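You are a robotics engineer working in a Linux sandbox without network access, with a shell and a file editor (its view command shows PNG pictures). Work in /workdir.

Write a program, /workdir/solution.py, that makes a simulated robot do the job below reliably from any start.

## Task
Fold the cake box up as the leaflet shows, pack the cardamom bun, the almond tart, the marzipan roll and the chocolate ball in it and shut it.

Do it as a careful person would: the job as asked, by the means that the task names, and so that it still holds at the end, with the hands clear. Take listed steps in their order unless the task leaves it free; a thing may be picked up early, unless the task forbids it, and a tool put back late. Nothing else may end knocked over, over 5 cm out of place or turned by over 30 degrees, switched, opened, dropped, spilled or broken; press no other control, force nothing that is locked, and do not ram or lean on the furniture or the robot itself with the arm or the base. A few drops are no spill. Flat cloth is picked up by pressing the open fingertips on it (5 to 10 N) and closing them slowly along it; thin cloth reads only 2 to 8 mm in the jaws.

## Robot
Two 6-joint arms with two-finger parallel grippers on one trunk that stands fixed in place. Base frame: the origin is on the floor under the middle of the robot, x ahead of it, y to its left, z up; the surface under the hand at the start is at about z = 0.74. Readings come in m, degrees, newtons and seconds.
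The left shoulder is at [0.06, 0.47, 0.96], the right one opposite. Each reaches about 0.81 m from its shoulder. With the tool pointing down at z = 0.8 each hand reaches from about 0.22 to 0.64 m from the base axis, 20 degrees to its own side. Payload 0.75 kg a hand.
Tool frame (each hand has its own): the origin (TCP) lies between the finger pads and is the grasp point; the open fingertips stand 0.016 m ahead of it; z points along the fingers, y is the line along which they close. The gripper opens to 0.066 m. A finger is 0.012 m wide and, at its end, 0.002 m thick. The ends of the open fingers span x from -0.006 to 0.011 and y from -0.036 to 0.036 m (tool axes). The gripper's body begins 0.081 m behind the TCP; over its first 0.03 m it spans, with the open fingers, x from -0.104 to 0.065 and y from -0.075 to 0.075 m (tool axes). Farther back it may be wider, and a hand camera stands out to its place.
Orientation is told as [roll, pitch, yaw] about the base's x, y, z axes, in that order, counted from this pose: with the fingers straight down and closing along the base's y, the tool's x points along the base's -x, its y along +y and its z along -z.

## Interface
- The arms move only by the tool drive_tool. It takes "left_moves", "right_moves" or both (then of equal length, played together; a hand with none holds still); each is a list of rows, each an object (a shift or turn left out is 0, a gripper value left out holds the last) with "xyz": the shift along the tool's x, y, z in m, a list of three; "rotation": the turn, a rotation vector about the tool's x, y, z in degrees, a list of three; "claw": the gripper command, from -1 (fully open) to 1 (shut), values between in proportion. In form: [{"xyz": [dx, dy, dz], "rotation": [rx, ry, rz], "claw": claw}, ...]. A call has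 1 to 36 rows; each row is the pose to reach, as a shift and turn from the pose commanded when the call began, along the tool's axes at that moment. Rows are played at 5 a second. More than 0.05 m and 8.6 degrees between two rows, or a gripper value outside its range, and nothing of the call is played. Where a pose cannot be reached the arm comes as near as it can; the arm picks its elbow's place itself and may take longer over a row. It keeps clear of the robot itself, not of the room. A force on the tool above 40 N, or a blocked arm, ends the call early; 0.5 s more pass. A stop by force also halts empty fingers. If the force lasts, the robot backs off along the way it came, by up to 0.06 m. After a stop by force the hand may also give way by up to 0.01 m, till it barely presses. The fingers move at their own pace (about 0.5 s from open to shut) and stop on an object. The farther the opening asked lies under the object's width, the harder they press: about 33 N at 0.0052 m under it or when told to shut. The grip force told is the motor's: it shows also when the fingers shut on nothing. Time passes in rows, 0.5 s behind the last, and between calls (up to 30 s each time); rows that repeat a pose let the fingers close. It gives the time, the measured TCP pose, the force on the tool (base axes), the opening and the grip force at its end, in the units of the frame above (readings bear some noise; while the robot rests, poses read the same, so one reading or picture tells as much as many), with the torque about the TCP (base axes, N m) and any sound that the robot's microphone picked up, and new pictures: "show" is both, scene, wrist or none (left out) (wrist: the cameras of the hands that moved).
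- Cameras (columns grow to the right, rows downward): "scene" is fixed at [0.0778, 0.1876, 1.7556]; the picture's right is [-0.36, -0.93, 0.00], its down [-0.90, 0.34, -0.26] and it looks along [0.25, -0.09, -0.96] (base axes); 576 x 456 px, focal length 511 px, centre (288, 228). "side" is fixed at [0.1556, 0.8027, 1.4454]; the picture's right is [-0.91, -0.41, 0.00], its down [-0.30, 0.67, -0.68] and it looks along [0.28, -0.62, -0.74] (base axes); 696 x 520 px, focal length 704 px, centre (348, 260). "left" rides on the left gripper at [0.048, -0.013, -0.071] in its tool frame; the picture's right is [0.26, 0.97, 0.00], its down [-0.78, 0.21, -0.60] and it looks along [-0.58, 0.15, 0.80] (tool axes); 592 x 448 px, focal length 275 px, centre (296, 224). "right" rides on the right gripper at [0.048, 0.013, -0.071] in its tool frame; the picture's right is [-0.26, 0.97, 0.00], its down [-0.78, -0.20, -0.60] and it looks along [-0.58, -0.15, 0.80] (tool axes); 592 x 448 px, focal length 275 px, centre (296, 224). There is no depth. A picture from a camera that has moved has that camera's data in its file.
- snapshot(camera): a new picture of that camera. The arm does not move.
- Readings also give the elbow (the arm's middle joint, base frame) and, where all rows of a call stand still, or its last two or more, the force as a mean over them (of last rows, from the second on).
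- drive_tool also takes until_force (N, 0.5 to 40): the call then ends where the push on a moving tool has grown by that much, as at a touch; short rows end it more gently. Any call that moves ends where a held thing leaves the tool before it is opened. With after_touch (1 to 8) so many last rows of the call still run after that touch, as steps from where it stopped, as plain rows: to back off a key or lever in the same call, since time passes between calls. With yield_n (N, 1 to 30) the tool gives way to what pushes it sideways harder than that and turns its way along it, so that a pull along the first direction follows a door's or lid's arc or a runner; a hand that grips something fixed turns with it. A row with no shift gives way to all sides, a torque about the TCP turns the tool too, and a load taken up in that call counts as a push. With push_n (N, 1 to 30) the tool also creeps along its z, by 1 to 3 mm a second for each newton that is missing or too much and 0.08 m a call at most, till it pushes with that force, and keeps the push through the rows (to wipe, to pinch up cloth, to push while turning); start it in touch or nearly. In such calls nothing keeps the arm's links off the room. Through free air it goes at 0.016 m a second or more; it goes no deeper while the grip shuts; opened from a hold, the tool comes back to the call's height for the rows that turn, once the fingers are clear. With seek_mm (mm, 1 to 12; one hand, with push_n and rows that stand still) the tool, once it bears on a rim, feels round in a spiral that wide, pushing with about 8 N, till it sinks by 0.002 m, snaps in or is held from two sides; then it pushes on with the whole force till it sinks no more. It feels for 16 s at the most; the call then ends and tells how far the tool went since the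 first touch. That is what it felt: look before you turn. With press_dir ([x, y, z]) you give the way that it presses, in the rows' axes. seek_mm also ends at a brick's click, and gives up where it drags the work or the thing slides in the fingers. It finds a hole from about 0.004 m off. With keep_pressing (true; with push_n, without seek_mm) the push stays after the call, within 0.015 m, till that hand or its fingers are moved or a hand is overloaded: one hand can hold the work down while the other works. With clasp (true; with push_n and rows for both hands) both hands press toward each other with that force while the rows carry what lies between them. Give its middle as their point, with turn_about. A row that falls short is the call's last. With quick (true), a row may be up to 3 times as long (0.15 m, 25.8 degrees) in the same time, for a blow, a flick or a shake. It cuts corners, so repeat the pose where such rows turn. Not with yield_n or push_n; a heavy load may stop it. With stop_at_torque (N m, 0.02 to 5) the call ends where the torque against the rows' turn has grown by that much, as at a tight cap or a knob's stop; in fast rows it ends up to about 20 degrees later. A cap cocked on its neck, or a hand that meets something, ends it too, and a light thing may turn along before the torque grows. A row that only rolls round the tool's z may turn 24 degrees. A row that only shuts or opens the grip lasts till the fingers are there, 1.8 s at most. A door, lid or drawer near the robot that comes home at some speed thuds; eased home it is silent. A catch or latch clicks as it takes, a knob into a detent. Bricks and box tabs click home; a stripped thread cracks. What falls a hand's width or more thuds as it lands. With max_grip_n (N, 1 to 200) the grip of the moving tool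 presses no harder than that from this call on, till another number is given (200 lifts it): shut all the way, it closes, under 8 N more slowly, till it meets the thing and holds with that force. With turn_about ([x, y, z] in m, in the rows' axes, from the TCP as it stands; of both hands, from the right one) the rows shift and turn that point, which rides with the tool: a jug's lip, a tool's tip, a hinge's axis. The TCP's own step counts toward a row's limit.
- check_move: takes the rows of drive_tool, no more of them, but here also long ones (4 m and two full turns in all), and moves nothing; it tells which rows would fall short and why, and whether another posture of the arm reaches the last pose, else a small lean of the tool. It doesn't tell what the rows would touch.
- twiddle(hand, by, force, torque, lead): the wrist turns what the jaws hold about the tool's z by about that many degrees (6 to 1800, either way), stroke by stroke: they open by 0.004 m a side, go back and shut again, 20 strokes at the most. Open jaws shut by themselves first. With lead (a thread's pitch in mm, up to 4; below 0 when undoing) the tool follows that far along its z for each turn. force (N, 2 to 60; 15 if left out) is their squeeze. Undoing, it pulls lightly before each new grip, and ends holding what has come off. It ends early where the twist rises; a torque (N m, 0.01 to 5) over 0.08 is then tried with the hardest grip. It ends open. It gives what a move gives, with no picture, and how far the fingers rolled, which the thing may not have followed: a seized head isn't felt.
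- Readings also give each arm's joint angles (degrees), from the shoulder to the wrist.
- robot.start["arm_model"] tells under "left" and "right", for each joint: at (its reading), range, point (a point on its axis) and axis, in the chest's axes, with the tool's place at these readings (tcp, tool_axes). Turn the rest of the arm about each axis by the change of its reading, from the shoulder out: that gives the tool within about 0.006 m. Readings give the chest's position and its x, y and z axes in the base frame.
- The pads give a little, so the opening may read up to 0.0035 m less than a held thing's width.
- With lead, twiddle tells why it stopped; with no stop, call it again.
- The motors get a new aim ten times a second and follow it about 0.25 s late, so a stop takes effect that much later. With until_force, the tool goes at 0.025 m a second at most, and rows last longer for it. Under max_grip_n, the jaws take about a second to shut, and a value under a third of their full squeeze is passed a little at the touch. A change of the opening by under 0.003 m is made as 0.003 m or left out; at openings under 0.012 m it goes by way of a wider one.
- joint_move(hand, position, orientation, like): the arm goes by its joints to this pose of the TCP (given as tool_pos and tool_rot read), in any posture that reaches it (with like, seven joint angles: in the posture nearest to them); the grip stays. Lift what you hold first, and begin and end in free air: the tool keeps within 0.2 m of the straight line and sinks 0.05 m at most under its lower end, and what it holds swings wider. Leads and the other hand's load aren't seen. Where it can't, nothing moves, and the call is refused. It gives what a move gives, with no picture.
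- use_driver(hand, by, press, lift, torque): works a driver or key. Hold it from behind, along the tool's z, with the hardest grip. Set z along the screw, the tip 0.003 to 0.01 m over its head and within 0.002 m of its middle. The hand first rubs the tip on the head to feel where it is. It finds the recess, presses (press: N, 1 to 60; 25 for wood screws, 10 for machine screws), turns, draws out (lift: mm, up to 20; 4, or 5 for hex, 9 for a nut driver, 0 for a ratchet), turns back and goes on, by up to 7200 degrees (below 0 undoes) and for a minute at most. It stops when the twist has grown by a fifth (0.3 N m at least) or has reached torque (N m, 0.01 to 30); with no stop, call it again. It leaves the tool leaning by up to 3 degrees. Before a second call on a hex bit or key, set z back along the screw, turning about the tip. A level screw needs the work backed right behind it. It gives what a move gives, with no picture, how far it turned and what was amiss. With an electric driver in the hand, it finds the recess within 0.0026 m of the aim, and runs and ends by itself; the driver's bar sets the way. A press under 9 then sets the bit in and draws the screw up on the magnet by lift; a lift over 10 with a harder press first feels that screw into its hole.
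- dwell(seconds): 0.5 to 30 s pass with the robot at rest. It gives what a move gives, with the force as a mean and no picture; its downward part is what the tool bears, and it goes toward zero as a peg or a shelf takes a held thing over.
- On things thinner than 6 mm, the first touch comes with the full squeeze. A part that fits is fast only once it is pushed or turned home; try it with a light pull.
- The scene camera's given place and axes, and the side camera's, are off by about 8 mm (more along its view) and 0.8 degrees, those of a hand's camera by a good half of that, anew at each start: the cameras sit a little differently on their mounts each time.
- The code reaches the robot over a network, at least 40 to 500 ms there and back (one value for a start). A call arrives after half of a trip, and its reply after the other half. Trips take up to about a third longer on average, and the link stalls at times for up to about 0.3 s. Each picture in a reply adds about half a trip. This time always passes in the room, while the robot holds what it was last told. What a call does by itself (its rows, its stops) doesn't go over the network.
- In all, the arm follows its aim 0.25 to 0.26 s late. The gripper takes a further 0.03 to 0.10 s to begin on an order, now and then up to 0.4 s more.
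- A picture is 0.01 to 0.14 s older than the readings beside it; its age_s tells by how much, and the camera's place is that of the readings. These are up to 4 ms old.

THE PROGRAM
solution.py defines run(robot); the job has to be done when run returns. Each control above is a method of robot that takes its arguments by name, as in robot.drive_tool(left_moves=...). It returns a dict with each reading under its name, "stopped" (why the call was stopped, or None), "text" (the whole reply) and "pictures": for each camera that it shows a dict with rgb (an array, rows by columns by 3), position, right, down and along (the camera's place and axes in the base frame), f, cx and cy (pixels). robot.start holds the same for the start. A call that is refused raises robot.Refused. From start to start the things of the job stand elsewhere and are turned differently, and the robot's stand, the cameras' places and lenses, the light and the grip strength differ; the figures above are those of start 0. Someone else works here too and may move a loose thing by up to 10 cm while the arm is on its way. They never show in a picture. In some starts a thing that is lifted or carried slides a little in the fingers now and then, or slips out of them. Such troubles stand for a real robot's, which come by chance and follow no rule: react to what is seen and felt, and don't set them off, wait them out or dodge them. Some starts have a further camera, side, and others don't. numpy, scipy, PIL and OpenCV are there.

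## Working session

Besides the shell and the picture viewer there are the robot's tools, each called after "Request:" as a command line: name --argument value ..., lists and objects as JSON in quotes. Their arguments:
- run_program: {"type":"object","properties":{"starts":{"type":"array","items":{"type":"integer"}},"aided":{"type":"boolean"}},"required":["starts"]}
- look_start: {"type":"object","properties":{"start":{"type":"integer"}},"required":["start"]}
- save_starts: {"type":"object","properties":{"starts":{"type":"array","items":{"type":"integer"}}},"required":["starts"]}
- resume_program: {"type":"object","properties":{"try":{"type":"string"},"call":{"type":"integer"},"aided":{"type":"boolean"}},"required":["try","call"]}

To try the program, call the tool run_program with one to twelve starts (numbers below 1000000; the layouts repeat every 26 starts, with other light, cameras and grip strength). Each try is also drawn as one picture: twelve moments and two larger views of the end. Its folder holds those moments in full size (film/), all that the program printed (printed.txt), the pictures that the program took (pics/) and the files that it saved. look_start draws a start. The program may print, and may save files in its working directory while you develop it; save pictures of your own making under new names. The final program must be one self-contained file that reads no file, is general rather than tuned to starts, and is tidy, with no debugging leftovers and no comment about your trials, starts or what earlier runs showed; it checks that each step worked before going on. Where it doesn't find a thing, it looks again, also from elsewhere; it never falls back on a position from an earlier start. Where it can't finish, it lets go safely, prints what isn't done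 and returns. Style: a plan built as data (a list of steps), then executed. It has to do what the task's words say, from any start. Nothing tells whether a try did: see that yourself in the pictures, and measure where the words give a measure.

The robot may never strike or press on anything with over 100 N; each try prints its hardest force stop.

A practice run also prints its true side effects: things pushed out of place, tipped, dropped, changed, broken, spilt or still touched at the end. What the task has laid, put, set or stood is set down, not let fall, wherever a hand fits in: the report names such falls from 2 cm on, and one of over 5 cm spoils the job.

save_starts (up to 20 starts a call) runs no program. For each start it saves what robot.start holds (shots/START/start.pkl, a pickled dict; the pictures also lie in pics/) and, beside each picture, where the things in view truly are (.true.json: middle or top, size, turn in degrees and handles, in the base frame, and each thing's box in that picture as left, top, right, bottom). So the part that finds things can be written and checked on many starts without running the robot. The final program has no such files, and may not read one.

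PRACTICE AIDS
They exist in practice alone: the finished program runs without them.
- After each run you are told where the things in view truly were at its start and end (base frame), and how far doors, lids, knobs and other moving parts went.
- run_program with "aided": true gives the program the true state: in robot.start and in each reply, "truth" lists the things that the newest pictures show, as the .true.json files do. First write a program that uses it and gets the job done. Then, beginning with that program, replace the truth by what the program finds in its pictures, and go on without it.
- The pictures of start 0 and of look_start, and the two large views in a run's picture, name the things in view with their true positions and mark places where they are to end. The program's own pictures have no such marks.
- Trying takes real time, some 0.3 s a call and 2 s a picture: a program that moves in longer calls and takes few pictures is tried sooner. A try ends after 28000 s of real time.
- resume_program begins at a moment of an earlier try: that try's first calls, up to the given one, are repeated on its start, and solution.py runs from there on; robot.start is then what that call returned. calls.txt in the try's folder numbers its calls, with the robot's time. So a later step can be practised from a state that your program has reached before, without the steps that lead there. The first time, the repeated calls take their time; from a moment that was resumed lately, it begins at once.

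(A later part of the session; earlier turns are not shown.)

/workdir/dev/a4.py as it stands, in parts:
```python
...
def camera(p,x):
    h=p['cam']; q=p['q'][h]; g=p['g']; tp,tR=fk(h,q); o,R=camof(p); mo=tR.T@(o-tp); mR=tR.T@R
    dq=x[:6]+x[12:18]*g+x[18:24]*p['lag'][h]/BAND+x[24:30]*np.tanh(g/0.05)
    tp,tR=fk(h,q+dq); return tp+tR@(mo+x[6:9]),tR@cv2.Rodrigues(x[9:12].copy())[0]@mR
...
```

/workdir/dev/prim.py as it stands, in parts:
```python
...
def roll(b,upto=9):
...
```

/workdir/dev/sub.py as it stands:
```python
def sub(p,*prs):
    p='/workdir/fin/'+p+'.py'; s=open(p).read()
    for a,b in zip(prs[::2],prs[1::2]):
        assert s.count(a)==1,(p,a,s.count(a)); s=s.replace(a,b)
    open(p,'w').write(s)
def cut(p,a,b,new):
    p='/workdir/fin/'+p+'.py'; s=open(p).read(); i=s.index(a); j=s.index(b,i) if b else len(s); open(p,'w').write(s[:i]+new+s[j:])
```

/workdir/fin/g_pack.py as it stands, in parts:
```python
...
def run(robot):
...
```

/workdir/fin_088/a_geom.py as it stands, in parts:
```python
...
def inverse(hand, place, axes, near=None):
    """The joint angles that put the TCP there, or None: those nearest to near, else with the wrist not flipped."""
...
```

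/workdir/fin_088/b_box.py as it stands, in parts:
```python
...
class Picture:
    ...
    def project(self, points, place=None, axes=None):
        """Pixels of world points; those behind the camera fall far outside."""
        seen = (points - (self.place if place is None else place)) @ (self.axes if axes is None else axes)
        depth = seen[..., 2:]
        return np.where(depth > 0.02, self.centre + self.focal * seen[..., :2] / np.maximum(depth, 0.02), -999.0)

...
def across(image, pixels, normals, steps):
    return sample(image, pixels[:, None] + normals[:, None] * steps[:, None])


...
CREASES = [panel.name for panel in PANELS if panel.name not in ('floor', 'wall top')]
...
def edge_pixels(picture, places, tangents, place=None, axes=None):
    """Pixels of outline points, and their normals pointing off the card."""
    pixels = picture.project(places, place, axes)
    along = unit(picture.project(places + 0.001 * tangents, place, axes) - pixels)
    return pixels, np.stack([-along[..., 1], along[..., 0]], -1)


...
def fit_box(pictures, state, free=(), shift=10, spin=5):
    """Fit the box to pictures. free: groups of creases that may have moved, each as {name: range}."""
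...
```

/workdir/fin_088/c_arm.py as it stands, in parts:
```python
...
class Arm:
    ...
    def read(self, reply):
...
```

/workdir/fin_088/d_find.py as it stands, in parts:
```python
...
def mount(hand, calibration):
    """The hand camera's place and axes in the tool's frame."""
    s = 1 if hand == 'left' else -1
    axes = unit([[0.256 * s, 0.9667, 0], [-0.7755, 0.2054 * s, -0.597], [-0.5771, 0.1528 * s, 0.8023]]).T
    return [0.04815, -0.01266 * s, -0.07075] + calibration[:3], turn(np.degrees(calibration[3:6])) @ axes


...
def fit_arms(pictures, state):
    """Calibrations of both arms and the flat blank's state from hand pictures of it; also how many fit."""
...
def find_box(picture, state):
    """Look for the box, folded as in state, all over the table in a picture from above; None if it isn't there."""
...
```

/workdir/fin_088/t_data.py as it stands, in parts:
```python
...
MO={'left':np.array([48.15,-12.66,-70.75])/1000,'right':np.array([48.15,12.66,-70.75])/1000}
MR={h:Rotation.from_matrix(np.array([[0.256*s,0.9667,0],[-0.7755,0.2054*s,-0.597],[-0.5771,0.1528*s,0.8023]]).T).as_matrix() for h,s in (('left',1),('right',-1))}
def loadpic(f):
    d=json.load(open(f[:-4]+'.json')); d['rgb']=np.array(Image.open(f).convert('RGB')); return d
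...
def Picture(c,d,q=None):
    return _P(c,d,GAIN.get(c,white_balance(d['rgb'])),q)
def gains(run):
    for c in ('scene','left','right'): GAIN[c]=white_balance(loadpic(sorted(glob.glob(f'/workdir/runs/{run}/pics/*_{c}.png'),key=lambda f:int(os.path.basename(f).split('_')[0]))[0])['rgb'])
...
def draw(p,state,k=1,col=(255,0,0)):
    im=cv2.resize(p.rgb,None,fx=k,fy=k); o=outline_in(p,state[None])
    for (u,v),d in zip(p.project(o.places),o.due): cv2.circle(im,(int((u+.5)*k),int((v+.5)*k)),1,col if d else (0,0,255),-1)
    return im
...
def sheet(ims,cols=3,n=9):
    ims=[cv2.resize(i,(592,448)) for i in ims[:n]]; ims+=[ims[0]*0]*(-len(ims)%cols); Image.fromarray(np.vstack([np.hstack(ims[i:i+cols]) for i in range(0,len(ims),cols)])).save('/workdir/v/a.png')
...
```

View /workdir/v/a.png

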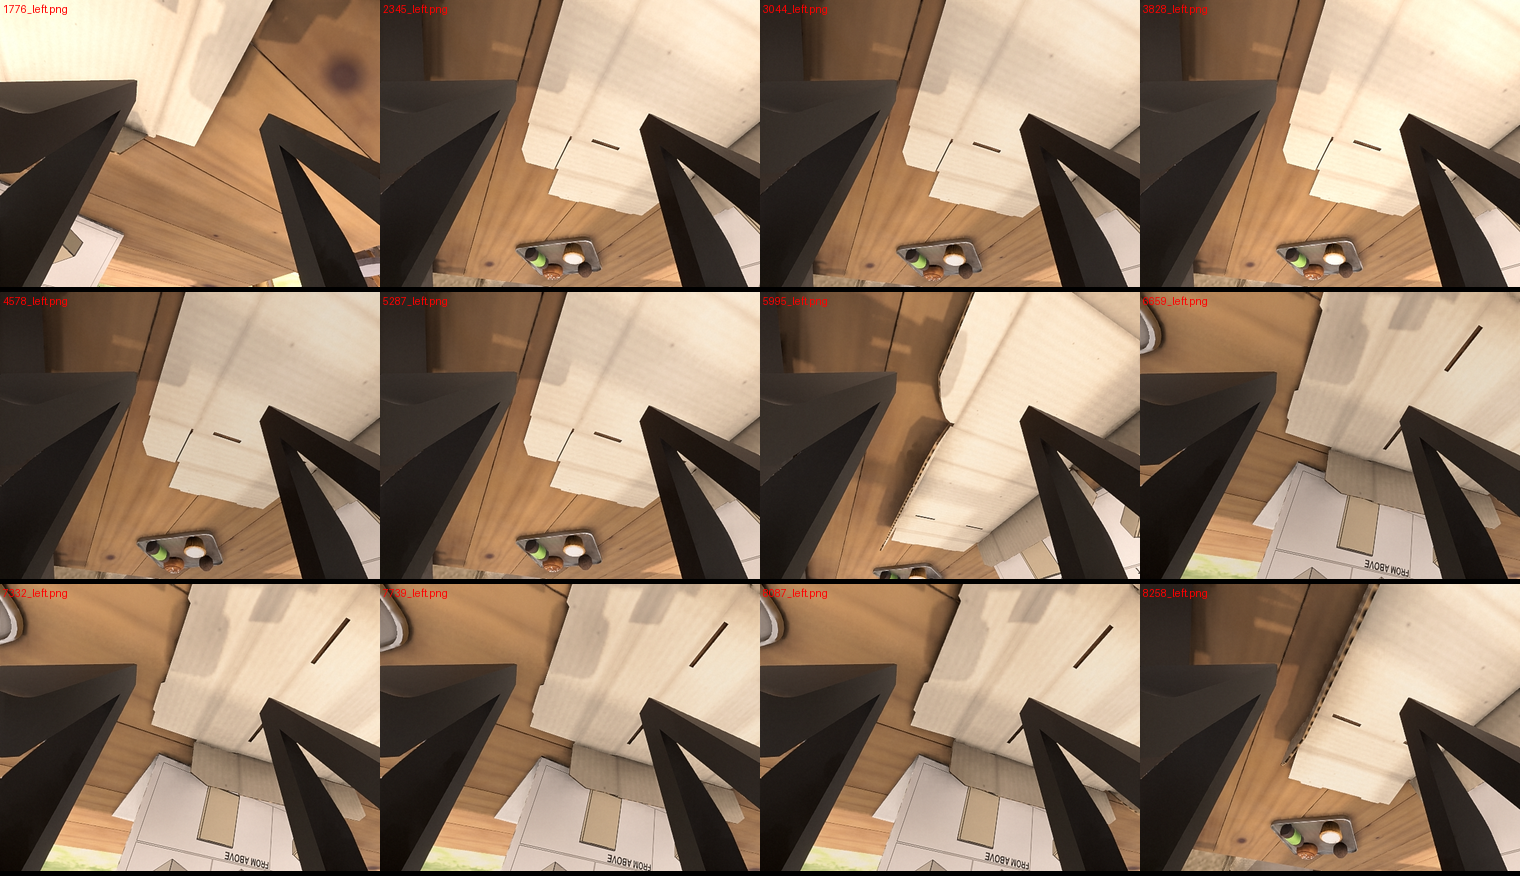

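```bash
cd /workdir; sed -n 1,112p fin/d_find.py; grep -n "def mount" -A22 fin/a_geom.py; grep -n "def joint_errors" -A10 fin/a_geom.py; cat fin/t_data.py; cat runs/088_start252/pics/$(ls runs/088_start252/pics | grep "_left.json" | sort -n | sed -n 2p)
```

```text
# ---------------------------------------------------------------------------------- calibration

# A calibration is the hand camera's shift and turn on its mount, the joints' offsets and their sag.
CALIBRATION_SPREAD = np.r_[[0.0005] * 3, [0.003] * 3, 0.02, 0.02, 0.02, 0.03, 0.04, 0.06,
                           1e-6, 0.001, 0.001, 0.006, 0.006, 1e-6]


def mount(hand, calibration):
    """The hand camera's place and axes in the tool's frame."""
    s = 1 if hand == 'left' else -1
    axes = unit([[0.256 * s, 0.9667, 0], [-0.7755, 0.2054 * s, -0.597], [-0.5771, 0.1528 * s, 0.8023]]).T
    return [0.04815, -0.01266 * s, -0.07075] + calibration[:3], turn(np.degrees(calibration[3:6])) @ axes


def camera_pose(hand, calibration, q):
    place, axes = forward(hand, q + joint_errors(calibration, q))
    offset, view = mount(hand, calibration)
    return place + axes @ offset, axes @ view


def fit_mount(hand, pictures):
    """How the hand camera sits on its mount, from the outline of the open fingers in its pictures."""
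    edges = (((8.14, 35.12, 16), (7.35, 14.7, -35), np.linspace(0.12, 1, 14)),
             ((8.14, 33, 16), (-9.8, 0, 0), np.linspace(0.2, 0.8, 5)),
             ((-1.66, 33, 16), (-12.25, 3.5, -35), np.linspace(0.12, 1, 14)))
    points, tangents, insides = np.array([
        np.multiply([start + np.multiply(along, share), along, (2, 36, 2)], [1, side, 1]) / 1000
        for side in (1, -1) for start, along, shares in edges for share in shares]).transpose(1, 0, 2)
    greys = [cv2.GaussianBlur(picture.rgb.astype('f4').mean(2), (0, 0), 0.6) for picture in pictures]
    x, spread, camera = np.zeros(6), np.array([0.004, 0.003, 0.006, 0.007, 0.007, 0.007]), pictures[0]
    for reach in (24, 10, 4, 2):
        pixels, normals = edge_pixels(camera, points, tangents, *mount(hand, x))
        normals *= np.sign(((pixels - camera.project(insides, *mount(hand, x))) * normals).sum(1))[:, None]
        steps = np.arange(-reach - 1, reach + 1.01, 0.5)
        tones = np.nan_to_num(np.concatenate([across(grey, pixels, normals, steps) for grey in greys]))
        slope = tones[:, 2:] - tones[:, :-2]
        best = (slope * (tones[:, :-2] < 130)).argmax(1)
        offsets = peak_middles(slope, best, steps[1:-1]).reshape(len(greys), -1)
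        found = (slope[np.arange(len(slope)), best] > 15).reshape(len(greys), -1)

        def misfit(y):
            moved = ((camera.project(points, *mount(hand, y)) - pixels) * normals).sum(1)
            return np.r_[0.5 * y / spread, (moved - offsets)[found]]
        x = least_squares(misfit, x, loss='soft_l1', f_scale=0.5, x_scale=spread).x
    return x


def fit_arms(pictures, state):
    """Calibrations of both arms and the flat blank's state from hand pictures of it; also how many fit."""
    parts = {'left': slice(0, 18), 'right': slice(18, 36)}
    prior = np.r_[np.zeros(36), state[:3]]
    for hand, part in parts.items():
        prior[part][:6] = fit_mount(hand, [picture for picture in pictures if picture.camera == hand])
    x, spread = prior.copy(), np.r_[CALIBRATION_SPREAD, CALIBRATION_SPREAD, 12, 12, 1.5]

    def misfit(y):
        back = turn([0, 0, state[2] - y[38]])
        rows = [(y - prior) / spread]
        for picture, pivot, (place, axes, weights) in sights:
            eye, view = camera_pose(picture.camera, y[parts[picture.camera]], picture.q)
            eye, off = [*state[:2] / 1000, 0] + back @ (eye - [*y[36:38] / 1000, 0]), back @ view @ axes.T
            rows.append(weights @ np.r_[eye - pivot - off @ (place - pivot), np.radians(turn_of(off))])
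        return np.concatenate(rows)

    for doubt in ((0.012, 0.045), (0.005, 0.02), (0.002, 0.008)):
        state, sights = np.r_[x[36:], state[3:]], []
        for picture in pictures:
            picture.place, picture.axes = camera_pose(picture.camera, x[parts[picture.camera]], picture.q)
            pivot = picture.place + 0.1 * picture.axes[:, 2]
            *sight, match = locate_camera(picture, state, pivot, doubt)
            sights += [(picture, pivot, sight)] * int(match > 0.6)
        x = least_squares(misfit, x, loss='cauchy', f_scale=2, x_scale=spread, max_nfev=15).x
    for picture in pictures:
        picture.place, picture.axes = camera_pose(picture.camera, x[parts[picture.camera]], picture.q)
    errors = np.abs(misfit(x)[len(x):]).reshape(-1, 6).max(1, initial=0)
    good = [picture.camera for (picture, _, _), error in zip(sights, errors) if error < 4]
    return {hand: x[part] for hand, part in parts.items()}, np.r_[x[36:], state[3:]], min(map(good.count, parts))


# ------------------------------------------------------------------------ finding things on the table

CELL = 0.004
GRID = np.stack(np.meshgrid(np.arange(0.0, 0.8, CELL), np.arange(-0.52, 0.8, CELL), indexing='ij'), -1)


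def cells(points):
    """Columns and rows of world points in GRID."""
    return (points[..., 1::-1] - GRID[0, 0, ::-1]) / CELL


def silhouette(state, eye):
    """The cells of the table that the box hides from an eye."""
    mask = np.zeros(GRID.shape[:2], 'u1')
    for corners in panel_corners(state):
        corners = eye + (corners - eye) * (eye[2] - TABLE) / (eye[2] - corners[:, 2:])
        cv2.fillPoly(mask, [np.round(cells(corners) * 16).astype('i4')], 1, shift=4)
    return mask


def find_box(picture, state):
    """Look for the box, folded as in state, all over the table in a picture from above; None if it isn't there."""
    bright = picture.rgb.max(2) > 0.5 * np.percentile(picture.rgb.max(2), 97)
    card = np.pad(np.nan_to_num(picture.top_view(np.where(picture.wood, -1, bright & ~picture.robot), GRID)), 50)
    square, trials = np.ones((11, 11), 'u1'), []
    for yaw in np.arange(-60, 61, 2):
        trial = np.r_[380, 140, yaw, state[3:]]
        mask = silhouette(trial, picture.place)
        rims = 2.0 * mask - cv2.dilate(mask, square) - cv2.erode(mask, square)
        scores = cv2.matchTemplate(card, np.float32(rims + 0.1 * mask)[10:-10, 70:-50], cv2.TM_CCORR)[:105]
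        trial[:2] += 1000 * CELL * (np.array(np.unravel_index(scores.argmax(), scores.shape)) - [60, 120])
145:def joint_errors(calibration, q):
146-    """True minus read joint angles: fixed offsets, and sag under the arm's own weight."""
147-    waist, forearm, wrist, last, elbow_at, wrist_at = links(q)
148-    hand = 0.096 * last[:, 0]
149-    lower = hand + 0.96 * (wrist_at - elbow_at) + 0.135 * forearm[:, 0]
150-    loads = ((lower + 2.24 * elbow_at, waist[:, 1]), (lower, waist[:, 1]),
151-             (hand, forearm[:, 0]), (hand, wrist[:, 1]))
152-    weight = [9.81 * (moment[0] * axis[1] - moment[1] * axis[0]) for moment, axis in loads]
153-    return calibration[6:12] + calibration[12:18] * np.array([0, *weight, 0])
154-
155-
"dataset: for each checkpoint the last wrist picture, the scene picture and the truth"
import sys,glob,os,json,pickle,re
sys.path.insert(0,'/workdir/fin')
exec(open('/workdir/fin/a_geom.py').read()+open('/workdir/fin/b_box.py').read()+open('/workdir/fin/c_arm.py').read()+open('/workdir/fin/d_find.py').read())
from PIL import Image
MO={'left':np.array([48.15,-12.66,-70.75])/1000,'right':np.array([48.15,12.66,-70.75])/1000}
MR={h:Rotation.from_matrix(np.array([[0.256*s,0.9667,0],[-0.7755,0.2054*s,-0.597],[-0.5771,0.1528*s,0.8023]]).T).as_matrix() for h,s in (('left',1),('right',-1))}
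def loadpic(f):
    d=json.load(open(f[:-4]+'.json')); d['rgb']=np.array(Image.open(f).convert('RGB')); return d
_P=Picture
GAIN={}
def Picture(c,d,q=None):
    return _P(c,d,GAIN.get(c,white_balance(d['rgb'])),q)
def gains(run):
    for c in ('scene','left','right'): GAIN[c]=white_balance(loadpic(sorted(glob.glob(f'/workdir/runs/{run}/pics/*_{c}.png'),key=lambda f:int(os.path.basename(f).split('_')[0]))[0])['rgb'])
def tname(n): return 'cake box '+{'flap':'lid flap','right wing':'right lid wing','left wing':'left lid wing'}.get(n,n)
def state_of(ck):
    T=ck['truth']; return np.r_[ck['c'][:2]*1000,turn_of(ck['B'])[2],[sum(T.get(tname(k),{'now':0})['now'] for k in [n]+['wall top']*(n=='inner wall')) for n in CREASES]]
def wrist(h,d,q,x):
    p=Picture(h,d,q); tp,tR=forward(h,q+joint_errors(x,q)); p.place=tp+tR@(MO[h]+x[:3]); p.axes=tR@cv2.Rodrigues(np.array(x[3:6]))[0]@MR[h]; return p
def items(run):
    gains(run); D=f'/workdir/runs/{run}'; calls=[l.split() for l in open(D+'/calls.txt')]; snaps=[int(c[0]) for c in calls if c[-1]=='snapshot']
    pics=sorted(glob.glob(D+'/pics/*.png'),key=lambda f:int(os.path.basename(f).split('_')[0])); J=[json.load(open(f[:-4]+'.json')) for f in pics]
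    num=lambda f:int(os.path.basename(f).split('_')[0]); off=max(num(p) for p in pics if p.endswith('scene.png'))-snaps[-1]
    for f in sorted(glob.glob(D+'/*[0-9].ck'),key=lambda f:int(os.path.basename(f)[:-3])):
        ck=pickle.load(open(f,'rb')); out=None
        for h in ('left','right'):
            q=ck['arm'][h]['qm']; tp,tR=forward(h,q); o=tp+tR@MO[h]
            c=[i for i,(p,j) in enumerate(zip(pics,J)) if p.endswith(h+'.png') and np.linalg.norm(o-j['position'])<.0025 and np.linalg.norm((tR@MR[h])[:,2]-j['along'])<.012 and i+1<len(pics) and pics[i+1].endswith('scene.png') and abs(num(p)-ck['n']-off)<30]
            if c and out is None: out=(h,min(c,key=lambda i:abs(num(pics[i])+1-ck['n']-off)))
        yield ck,(out and (out[0],pics[out[1]],pics[out[1]+1]))
def draw(p,state,k=1,col=(255,0,0)):
    im=cv2.resize(p.rgb,None,fx=k,fy=k); o=outline_in(p,state[None])
    for (u,v),d in zip(p.project(o.places),o.due): cv2.circle(im,(int((u+.5)*k),int((v+.5)*k)),1,col if d else (0,0,255),-1)
    return im
def scene_pose(start):
    p=Picture('scene',loadpic(f'/workdir/runs/062_start{start}/pics/003_scene.png'))
    b=[t for f in glob.glob(f'/workdir/shots/{start%26}/pics/*.true.json') for t in (lambda d:d if isinstance(d,list) else d['things'])(json.load(open(f))) if t['name']=='cake box'][0]
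    S=np.zeros(16); S[:3]=[b['centre'][0]*1000,b['centre'][1]*1000,b['yaw']]
    o,R,_,m=locate_camera(p,S,np.array([*b['centre'][:2],TABLE]),(.012,.012)); print('scene',m); return o,R
def sheet(ims,cols=3,n=9):
    ims=[cv2.resize(i,(592,448)) for i in ims[:n]]; ims+=[ims[0]*0]*(-len(ims)%cols); Image.fromarray(np.vstack([np.hstack(ims[i:i+cols]) for i in range(0,len(ims),cols)])).save('/workdir/v/a.png')
if __name__=='__main__':
    for r in ('062_start28','062_start45','062_start48','071_start48','070_start45'):
        I=list(items(r)); print(r,len(I),sum(bool(b) for a,b in I))
{"position": [0.3131, 0.3933, 0.9534], "right": [0.9059, 0.4234, -0.0123], "down": [0.347, -0.7252, 0.5948], "along": [0.243, -0.5431, -0.8038], "f": 274.7, "cx": 296.0, "cy": 224.0, "age_s": 0.103}
```

```bash
cd /workdir; cat > /tmp/c252.py <<'E'
import sys; run=sys.argv[1]; sys.argv=sys.argv[:1]; __name__='x'
exec(open('/workdir/fin/t_data.py').read())
np.set_printoptions(suppress=True,precision=1,linewidth=200)
gains(run); D=f'/workdir/runs/{run}'
pics=sorted(glob.glob(D+'/pics/*.png'),key=lambda f:int(os.path.basename(f).split('_')[0]))
def get(f):
    d=loadpic(f); h=f[:-4].split('_')[-1]
    if h=='scene': return Picture(h,d)
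    R=Rotation.from_matrix(np.array([d['right'],d['down'],d['along']]).T).as_matrix()@MR[h].T
    return Picture(h,d,inverse(h,np.array(d['position'])-R@MO[h],R,None))
i=next(i for i,f in enumerate(pics) if i>3 and 'left' in f); first=get(pics[i-1]); j=next(j for j in range(i,99) if 'scene' in pics[j])
P=[get(f) for f in pics[i:j]]; state=find_box(first,np.zeros(3+len(CREASES)))
cal,st,count=fit_arms(P,state); x=cal['left']
print(run,'n',len(P),count,'box',st[:3],'mount',1000*x[:3],np.degrees(x[3:6]),'joints',np.degrees(x[6:12]),'sat %.2f'%np.mean([(p.rgb[...,0]>=254).mean() for p in P]), 'match',np.array([100*fit_box([p],st,shift=3,spin=1).match for p in P[:6]]).round())
if len(run)and run.endswith('252'):
    ims=[]
    for p in P[:3]:
        im=draw(p,st)
        for s in (1,-1):
            for q in ((8.14,35.12*s,16),(-1.66,33*s,16),(8.14,33*s,16),(15.49,49.8*s,-19),(-13.9,36.5*s,-19)):
                u,v=p.project(np.array(q)/1000,*mount('left',x)); cv2.circle(im,(int(round(u)),int(round(v))),2,(0,255,0),-1)
        ims.append(im)
    sheet(ims+[draw(p,st) for p in P[3:6]])
E
for s in 252 257 234 237 238 242 246 247; do python3 /tmp/c252.py 088_start$s 2>&1 | tail -1 & done; wait
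```

```text
088_start242 n 12 5 box [251.9 159.1  34.1] mount [ 3.3 -6.6 -0.1] [-0.1 -0.3  0.1] joints [-0.4  0.1 -0.   1.6 -0.5  0.8] sat 0.00 match [ 98.  95. 100. 100. 100.  68.]
088_start237 n 12 6 box [375.8  97.   -2.1] mount [-0.5  1.8  1.6] [ 0.2  0.1 -0.5] joints [-0.9  0.1 -0.1  1.3 -2.1 -1.4] sat 0.01 match [ 92.  90. 100. 100. 100. 100.]
088_start247 n 12 6 box [282.8 200.4  20.8] mount [ 2.7 -0.6 -1.7] [-0.1  0.4  0. ] joints [-0.7  0.2  0.1 -0.4 -0.5  0.8] sat 0.02 match [ 95. 100. 100. 100. 100. 100.]
088_start238 n 12 6 box [286.3 183.6  15.1] mount [ 3.3 -3.9 -7.9] [0.6 0.2 0. ] joints [ 1.1 -0.1  0.  -3.8  1.3  1.6] sat 0.09 match [ 95.  97. 100. 100. 100. 100.]
088_start234 n 12 6 box [318.9 165.5 -15.4] mount [-6.3 -0.7  0.8] [-0.2 -0.3 -0.4] joints [-0.2  0.1 -0.1 -0.1 -1.9  0.9] sat 0.02 match [ 95.  90. 100. 100. 100. 100.]
088_start246 n 12 6 box [294.6 197.9  27.6] mount [0.  2.5 0.5] [-0.3 -0.2 -0.5] joints [ 2.5 -0.3 -0.  -5.6  0.3 -1.3] sat 0.04 match [ 97. 100. 100. 100.  95. 100.]
088_start257 n 12 6 box [446.3 184.    2.8] mount [-3.7 -0.1  1.1] [ 0.2 -0.1 -0.2] joints [ 1.3  0.3 -0.2 -2.1  1.7  1.4] sat 0.27 match [ 95.  90.  99. 100. 100. 100.]
088_start252 n 12 6 box [309.8 240.8  19.5] mount [-10.4 -13.7   4.4] [-1.2 -0.7 -7.4] joints [-0.6  0.6 -0.3  0.3 -1.9 10.8] sat 0.05 match [ 99. 100. 100.  97.  94. 100.]
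```

View /workdir/v/a.png

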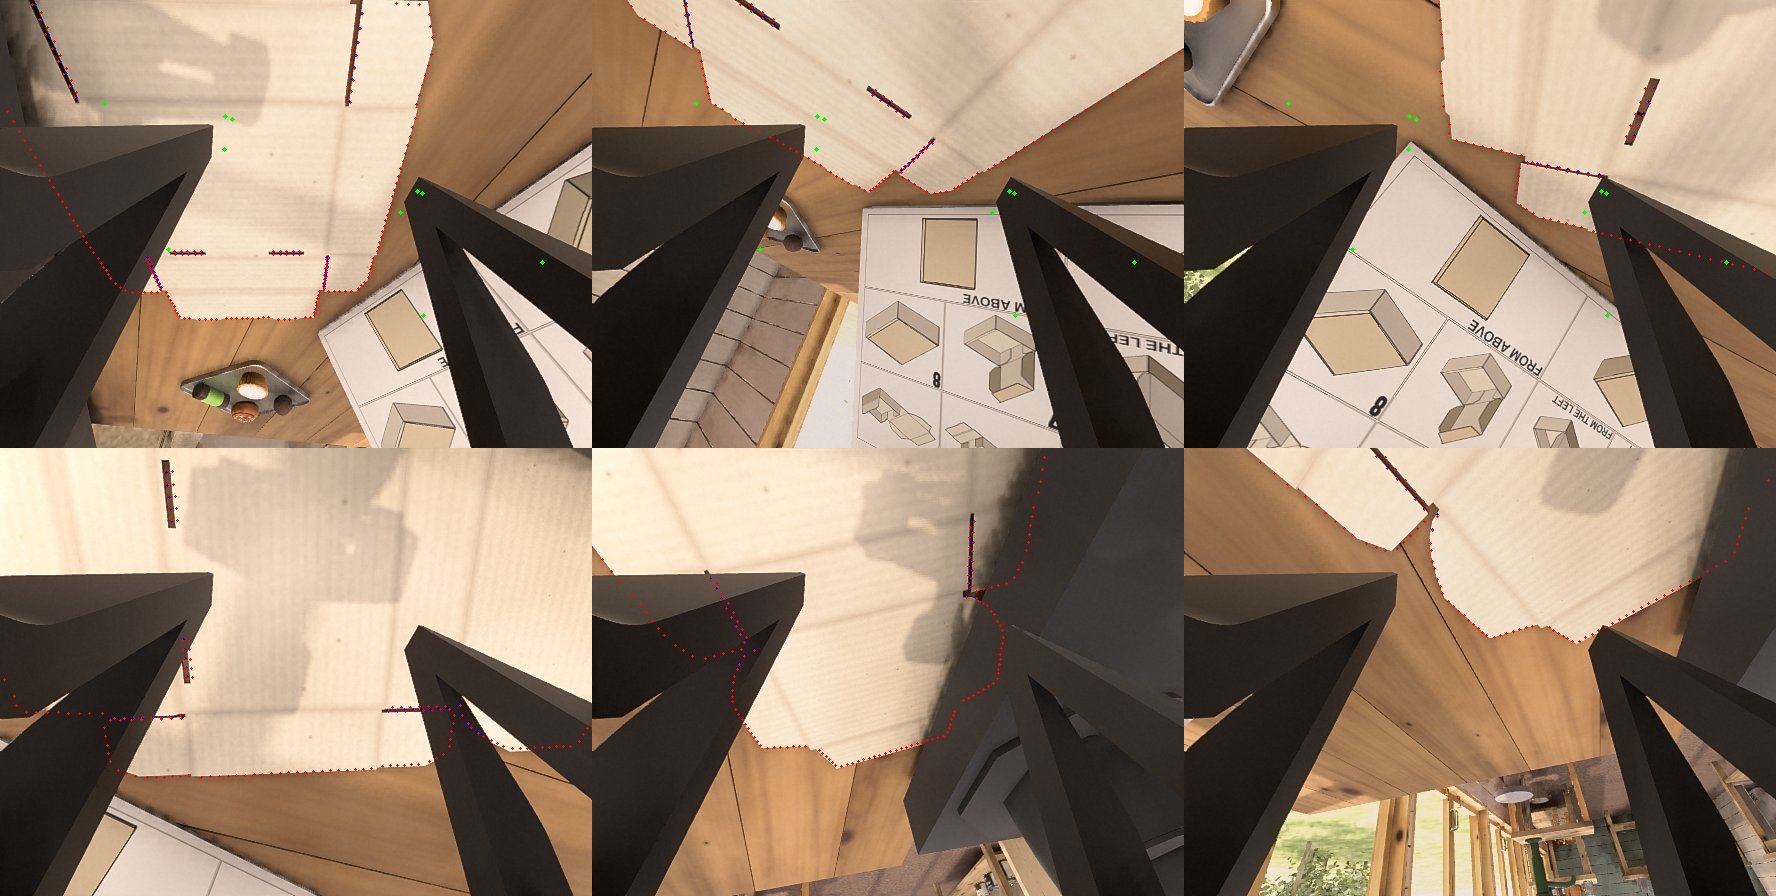

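```bash
cd /workdir; python3 - <<'E'
exec(open('/workdir/dev/sub.py').read())
sub('d_find',
"""    x, spread, camera = np.zeros(6), np.array([0.004, 0.003, 0.006, 0.007, 0.007, 0.007]), pictures[0]
    for reach in (24, 10, 4, 2):
        pixels, normals = edge_pixels(camera, points, tangents, *mount(hand, x))
        normals *= np.sign(((pixels - camera.project(insides, *mount(hand, x))) * normals).sum(1))[:, None]
        steps = np.arange(-reach - 1, reach + 1.01, 0.5)
""",
"""    spread, camera = np.array([0.004, 0.003, 0.006, 0.007, 0.007, 0.007]), pictures[0]
    brightest = cv2.GaussianBlur(np.minimum(np.max(greys, 0), 130), (0, 0), 3)

    def outline(y):
        pixels, normals = edge_pixels(camera, points, tangents, *mount(hand, y))
        return pixels, normals * np.sign(((pixels - camera.project(insides, *mount(hand, y))) * normals).sum(1))[:, None]

    def contrast(y):
        return np.nansum(np.diff(across(brightest, *outline(y), np.array([-4, 4]))))

    shifts = product(range(-18, 19, 2), range(-16, 17, 2), range(-20, 21, 10))
    x = max((np.r_[shift, 0, 0, 0] / 1000 for shift in shifts), key=contrast)
    for reach in (10, 4, 2):
        (pixels, normals), steps = outline(x), np.arange(-reach - 1, reach + 1.01, 0.5)
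""")
E
cat > /tmp/m.py <<'E'
import sys,time; runs=sys.argv[1:]; sys.argv=sys.argv[:1]; __name__='x'
exec(open('/workdir/fin/t_data.py').read())
new=fit_mount; src=open('/workdir/fin_088/d_find.py').read(); exec(src[src.index('def fit_mount'):src.index('def fit_arms')]); old=fit_mount
f=lambda x:' '.join('%5.1f'%v for v in np.r_[1000*x[:3],np.degrees(x[3:])])
for run in runs:
    pics=sorted(glob.glob(f'/workdir/runs/{run}/pics/*.png'),key=lambda f:int(os.path.basename(f).split('_')[0]))[4:17]
    for h in ('left','right'):
        D=[loadpic(p) for p in pics if p.endswith(h+'.png')][:6]; P=[Picture(h,d) for d in D]
        t=time.time(); a=new(h,P); t=time.time()-t; b=old(h,P); bad=[0,0]
        for du,dv in ((22,0),(-22,0),(0,22),(0,-22)):
            Q=[Picture(h,dict(d,rgb=np.roll(d['rgb'],(dv,du),(0,1)))) for d in D]
            tips=np.array([[3,33,16],[3,-33,16]])/1000
            for i,fn in enumerate((new,old)):
                bad[i]+=np.abs(P[0].project(tips,*mount(h,fn(h,Q)))-P[0].project(tips,*mount(h,a))-(du,dv)).max()>3
        print(run[4:],h[0],f(a),'| same' if np.abs(a-b)[:3].max()<4e-4 else '| old '+f(b),'shifted bad new/old',*bad,'%.1fs'%t)
E
for g in "234 237 238" "239 240 242" "246 247 252" "254 257 258"; do python3 /tmp/m.py $(for s in $g; do echo 088_start$s; done) & done; wait
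```

```text
start234 l  -6.3  -0.7   0.8  -0.4  -0.5  -0.4 | same shifted bad new/old 1 2 0.4s
start234 r   2.5   0.3  -3.0   0.5  -0.3   0.0 | same shifted bad new/old 0 1 0.3s
start237 l  -0.4   1.9   1.7   0.1  -0.0  -0.5 | same shifted bad new/old 0 1 0.4s
start237 r   5.8  -2.3   5.2   0.4  -0.4   0.2 | same shifted bad new/old 0 2 0.4s
start238 l   3.4  -4.0  -8.1   0.5   0.1   0.0 | same shifted bad new/old 0 0 0.4s
start238 r   6.9  -0.9  -0.2   0.1  -0.4   0.5 | same shifted bad new/old 0 2 0.4s
start246 l  -0.1   2.3   0.5  -0.5  -0.4  -0.5 | same shifted bad new/old 0 1 0.4s
start246 r  -3.7   1.5   1.7  -0.2  -0.3   0.1 | same shifted bad new/old 0 2 0.4s
start247 l   2.8  -0.6  -1.8  -0.2   0.2   0.0 | same shifted bad new/old 0 1 0.4s
start247 r  -0.8  -1.1   3.0   0.4  -0.2  -0.5 | same shifted bad new/old 0 0 0.4s
start252 l  -8.7  -4.1   6.3  -0.4  -0.9   0.3 | old  -5.1 -14.3   3.5  -4.0  -1.7  -7.4 shifted bad new/old 0 3 0.4s
start252 r   0.4   1.2  -0.2  -0.3  -0.1   0.4 | same shifted bad new/old 0 0 0.3s
start254 l   3.4  -4.0  -1.9  -0.2   0.1  -0.1 | same shifted bad new/old 0 1 0.4s
start254 r  -0.4   0.8   0.7   0.1  -0.1   0.3 | same shifted bad new/old 0 0 0.4s
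start257 l  -3.7  -0.1   1.1  -0.0  -0.3  -0.2 | same shifted bad new/old 0 1 0.4s
start257 r   0.6   0.7   1.0   0.3  -0.3  -0.1 | same shifted bad new/old 1 0 0.4s
start258 l  -0.2   5.0   4.6  -0.1   0.0  -0.4 | same shifted bad new/old 0 2 0.4s
start258 r  -3.9  -0.0   4.2   0.1  -0.3   0.6 | same shifted bad new/old 0 2 0.4s
start239 l   5.4  -0.8  -8.0  -0.3  -0.3  -0.3 | same shifted bad new/old 0 2 0.4s
start239 r   2.0   2.9  -1.2   0.5  -0.2  -0.3 | same shifted bad new/old 0 2 0.4s
start240 l   0.9   2.4  -0.6  -0.0  -0.0  -0.2 | same shifted bad new/old 0 1 0.4s
start240 r  -1.0  -0.6   4.1   0.1  -0.5   0.5 | same shifted bad new/old 0 1 0.4s
start242 l   3.2  -6.6  -0.1  -0.1  -0.4   0.1 | same shifted bad new/old 0 2 0.4s
start242 r   4.3  -2.9  -6.8  -0.4  -0.2   0.1 | same shifted bad new/old 0 1 0.3s
```

```bash
cd /workdir; cat mk3.sh; awk 'length>120 {print FILENAME": "FNR": "$0}' fin/[a-g]_*.py
```

```text
# ./mk3.sh            -> clean solution.py
# ./mk3.sh 'CODE'     -> with the dev hook; CODE sets RESUME, FIRST, LAST, ...
cd /workdir; cat fin/[a-g]_*.py > solution.py
if [ -n "$1" ]; then cat fin/hook.py >> solution.py; echo "$1" >> solution.py; fi
python3 -m py_compile solution.py
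fin/d_find.py: 37:         return pixels, normals * np.sign(((pixels - camera.project(insides, *mount(hand, y))) * normals).sum(1))[:, None]
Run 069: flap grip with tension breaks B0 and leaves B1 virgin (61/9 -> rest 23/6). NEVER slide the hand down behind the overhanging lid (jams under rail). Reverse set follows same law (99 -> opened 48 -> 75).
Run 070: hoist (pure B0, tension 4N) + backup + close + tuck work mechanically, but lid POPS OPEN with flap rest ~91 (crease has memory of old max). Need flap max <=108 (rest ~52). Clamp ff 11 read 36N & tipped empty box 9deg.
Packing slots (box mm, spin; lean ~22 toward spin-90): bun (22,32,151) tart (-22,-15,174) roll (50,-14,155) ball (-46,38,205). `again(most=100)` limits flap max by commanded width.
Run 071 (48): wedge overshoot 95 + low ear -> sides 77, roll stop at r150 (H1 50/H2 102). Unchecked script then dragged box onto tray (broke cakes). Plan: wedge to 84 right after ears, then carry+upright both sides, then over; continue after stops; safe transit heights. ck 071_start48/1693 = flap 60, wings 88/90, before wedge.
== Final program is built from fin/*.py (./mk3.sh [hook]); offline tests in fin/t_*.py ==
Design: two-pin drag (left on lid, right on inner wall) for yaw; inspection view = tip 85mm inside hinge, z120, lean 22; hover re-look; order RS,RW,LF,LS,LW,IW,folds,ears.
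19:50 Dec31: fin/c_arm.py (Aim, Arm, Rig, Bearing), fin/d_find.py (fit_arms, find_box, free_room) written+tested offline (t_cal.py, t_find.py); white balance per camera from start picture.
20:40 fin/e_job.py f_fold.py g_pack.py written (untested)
19:50 mk3.sh 'CODE' appends fin/hook.py (RESUME='run/n', FIRST, LAST, SETUP(job), UNTIL); fin/t_dry.py = offline dry run. Start 104+k = layout k.
```

```bash
cd /workdir; sed -n 1,90p fin/d_find.py
```

```text
# ---------------------------------------------------------------------------------- calibration

# A calibration is the hand camera's shift and turn on its mount, the joints' offsets and their sag.
CALIBRATION_SPREAD = np.r_[[0.0005] * 3, [0.003] * 3, 0.02, 0.02, 0.02, 0.03, 0.04, 0.06,
                           1e-6, 0.001, 0.001, 0.006, 0.006, 1e-6]


def mount(hand, calibration):
    """The hand camera's place and axes in the tool's frame."""
    s = 1 if hand == 'left' else -1
    axes = unit([[0.256 * s, 0.9667, 0], [-0.7755, 0.2054 * s, -0.597], [-0.5771, 0.1528 * s, 0.8023]]).T
    return [0.04815, -0.01266 * s, -0.07075] + calibration[:3], turn(np.degrees(calibration[3:6])) @ axes


def camera_pose(hand, calibration, q):
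    place, axes = forward(hand, q + joint_errors(calibration, q))
    offset, view = mount(hand, calibration)
    return place + axes @ offset, axes @ view


def fit_mount(hand, pictures):
    """How the hand camera sits on its mount, from the outline of the open fingers in its pictures."""
    edges = (((8.14, 35.12, 16), (7.35, 14.7, -35), np.linspace(0.12, 1, 14)),
             ((8.14, 33, 16), (-9.8, 0, 0), np.linspace(0.2, 0.8, 5)),
             ((-1.66, 33, 16), (-12.25, 3.5, -35), np.linspace(0.12, 1, 14)))
    points, tangents, insides = np.array([
        np.multiply([start + np.multiply(along, share), along, (2, 36, 2)], [1, side, 1]) / 1000
        for side in (1, -1) for start, along, shares in edges for share in shares]).transpose(1, 0, 2)
    greys = [cv2.GaussianBlur(picture.rgb.astype('f4').mean(2), (0, 0), 0.6) for picture in pictures]
    spread, camera = np.array([0.004, 0.003, 0.006, 0.007, 0.007, 0.007]), pictures[0]
    brightest = cv2.GaussianBlur(np.minimum(np.max(greys, 0), 130), (0, 0), 3)

    def outline(y):
        pixels, normals = edge_pixels(camera, points, tangents, *mount(hand, y))
        return pixels, normals * np.sign(((pixels - camera.project(insides, *mount(hand, y))) * normals).sum(1))[:, None]

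    def contrast(y):
        return np.nansum(np.diff(across(brightest, *outline(y), np.array([-4, 4]))))

    shifts = product(range(-18, 19, 2), range(-16, 17, 2), range(-20, 21, 10))
    x = max((np.r_[shift, 0, 0, 0] / 1000 for shift in shifts), key=contrast)
    for reach in (10, 4, 2):
        (pixels, normals), steps = outline(x), np.arange(-reach - 1, reach + 1.01, 0.5)
        tones = np.nan_to_num(np.concatenate([across(grey, pixels, normals, steps) for grey in greys]))
        slope = tones[:, 2:] - tones[:, :-2]
        best = (slope * (tones[:, :-2] < 130)).argmax(1)
        offsets = peak_middles(slope, best, steps[1:-1]).reshape(len(greys), -1)
        found = (slope[np.arange(len(slope)), best] > 15).reshape(len(greys), -1)

        def misfit(y):
            moved = ((camera.project(points, *mount(hand, y)) - pixels) * normals).sum(1)
            return np.r_[0.5 * y / spread, (moved - offsets)[found]]
        x = least_squares(misfit, x, loss='soft_l1', f_scale=0.5, x_scale=spread).x
    return x


def fit_arms(pictures, state):
    """Calibrations of both arms and the flat blank's state from hand pictures of it; also how many fit."""
    parts = {'left': slice(0, 18), 'right': slice(18, 36)}
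    prior = np.r_[np.zeros(36), state[:3]]
    for hand, part in parts.items():
        prior[part][:6] = fit_mount(hand, [picture for picture in pictures if picture.camera == hand])
    x, spread = prior.copy(), np.r_[CALIBRATION_SPREAD, CALIBRATION_SPREAD, 12, 12, 1.5]

    def misfit(y):
        back = turn([0, 0, state[2] - y[38]])
        rows = [(y - prior) / spread]
        for picture, pivot, (place, axes, weights) in sights:
            eye, view = camera_pose(picture.camera, y[parts[picture.camera]], picture.q)
            eye, off = [*state[:2] / 1000, 0] + back @ (eye - [*y[36:38] / 1000, 0]), back @ view @ axes.T
            rows.append(weights @ np.r_[eye - pivot - off @ (place - pivot), np.radians(turn_of(off))])
        return np.concatenate(rows)

    for doubt in ((0.012, 0.045), (0.005, 0.02), (0.002, 0.008)):
        state, sights = np.r_[x[36:], state[3:]], []
        for picture in pictures:
            picture.place, picture.axes = camera_pose(picture.camera, x[parts[picture.camera]], picture.q)
            pivot = picture.place + 0.1 * picture.axes[:, 2]
            *sight, match = locate_camera(picture, state, pivot, doubt)
            sights += [(picture, pivot, sight)] * int(match > 0.6)
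        x = least_squares(misfit, x, loss='cauchy', f_scale=2, x_scale=spread, max_nfev=15).x
    for picture in pictures:
        picture.place, picture.axes = camera_pose(picture.camera, x[parts[picture.camera]], picture.q)
    errors = np.abs(misfit(x)[len(x):]).reshape(-1, 6).max(1, initial=0)
    good = [picture.camera for (picture, _, _), error in zip(sights, errors) if error < 4]
    return {hand: x[part] for hand, part in parts.items()}, np.r_[x[36:], state[3:]], min(map(good.count, parts))
```

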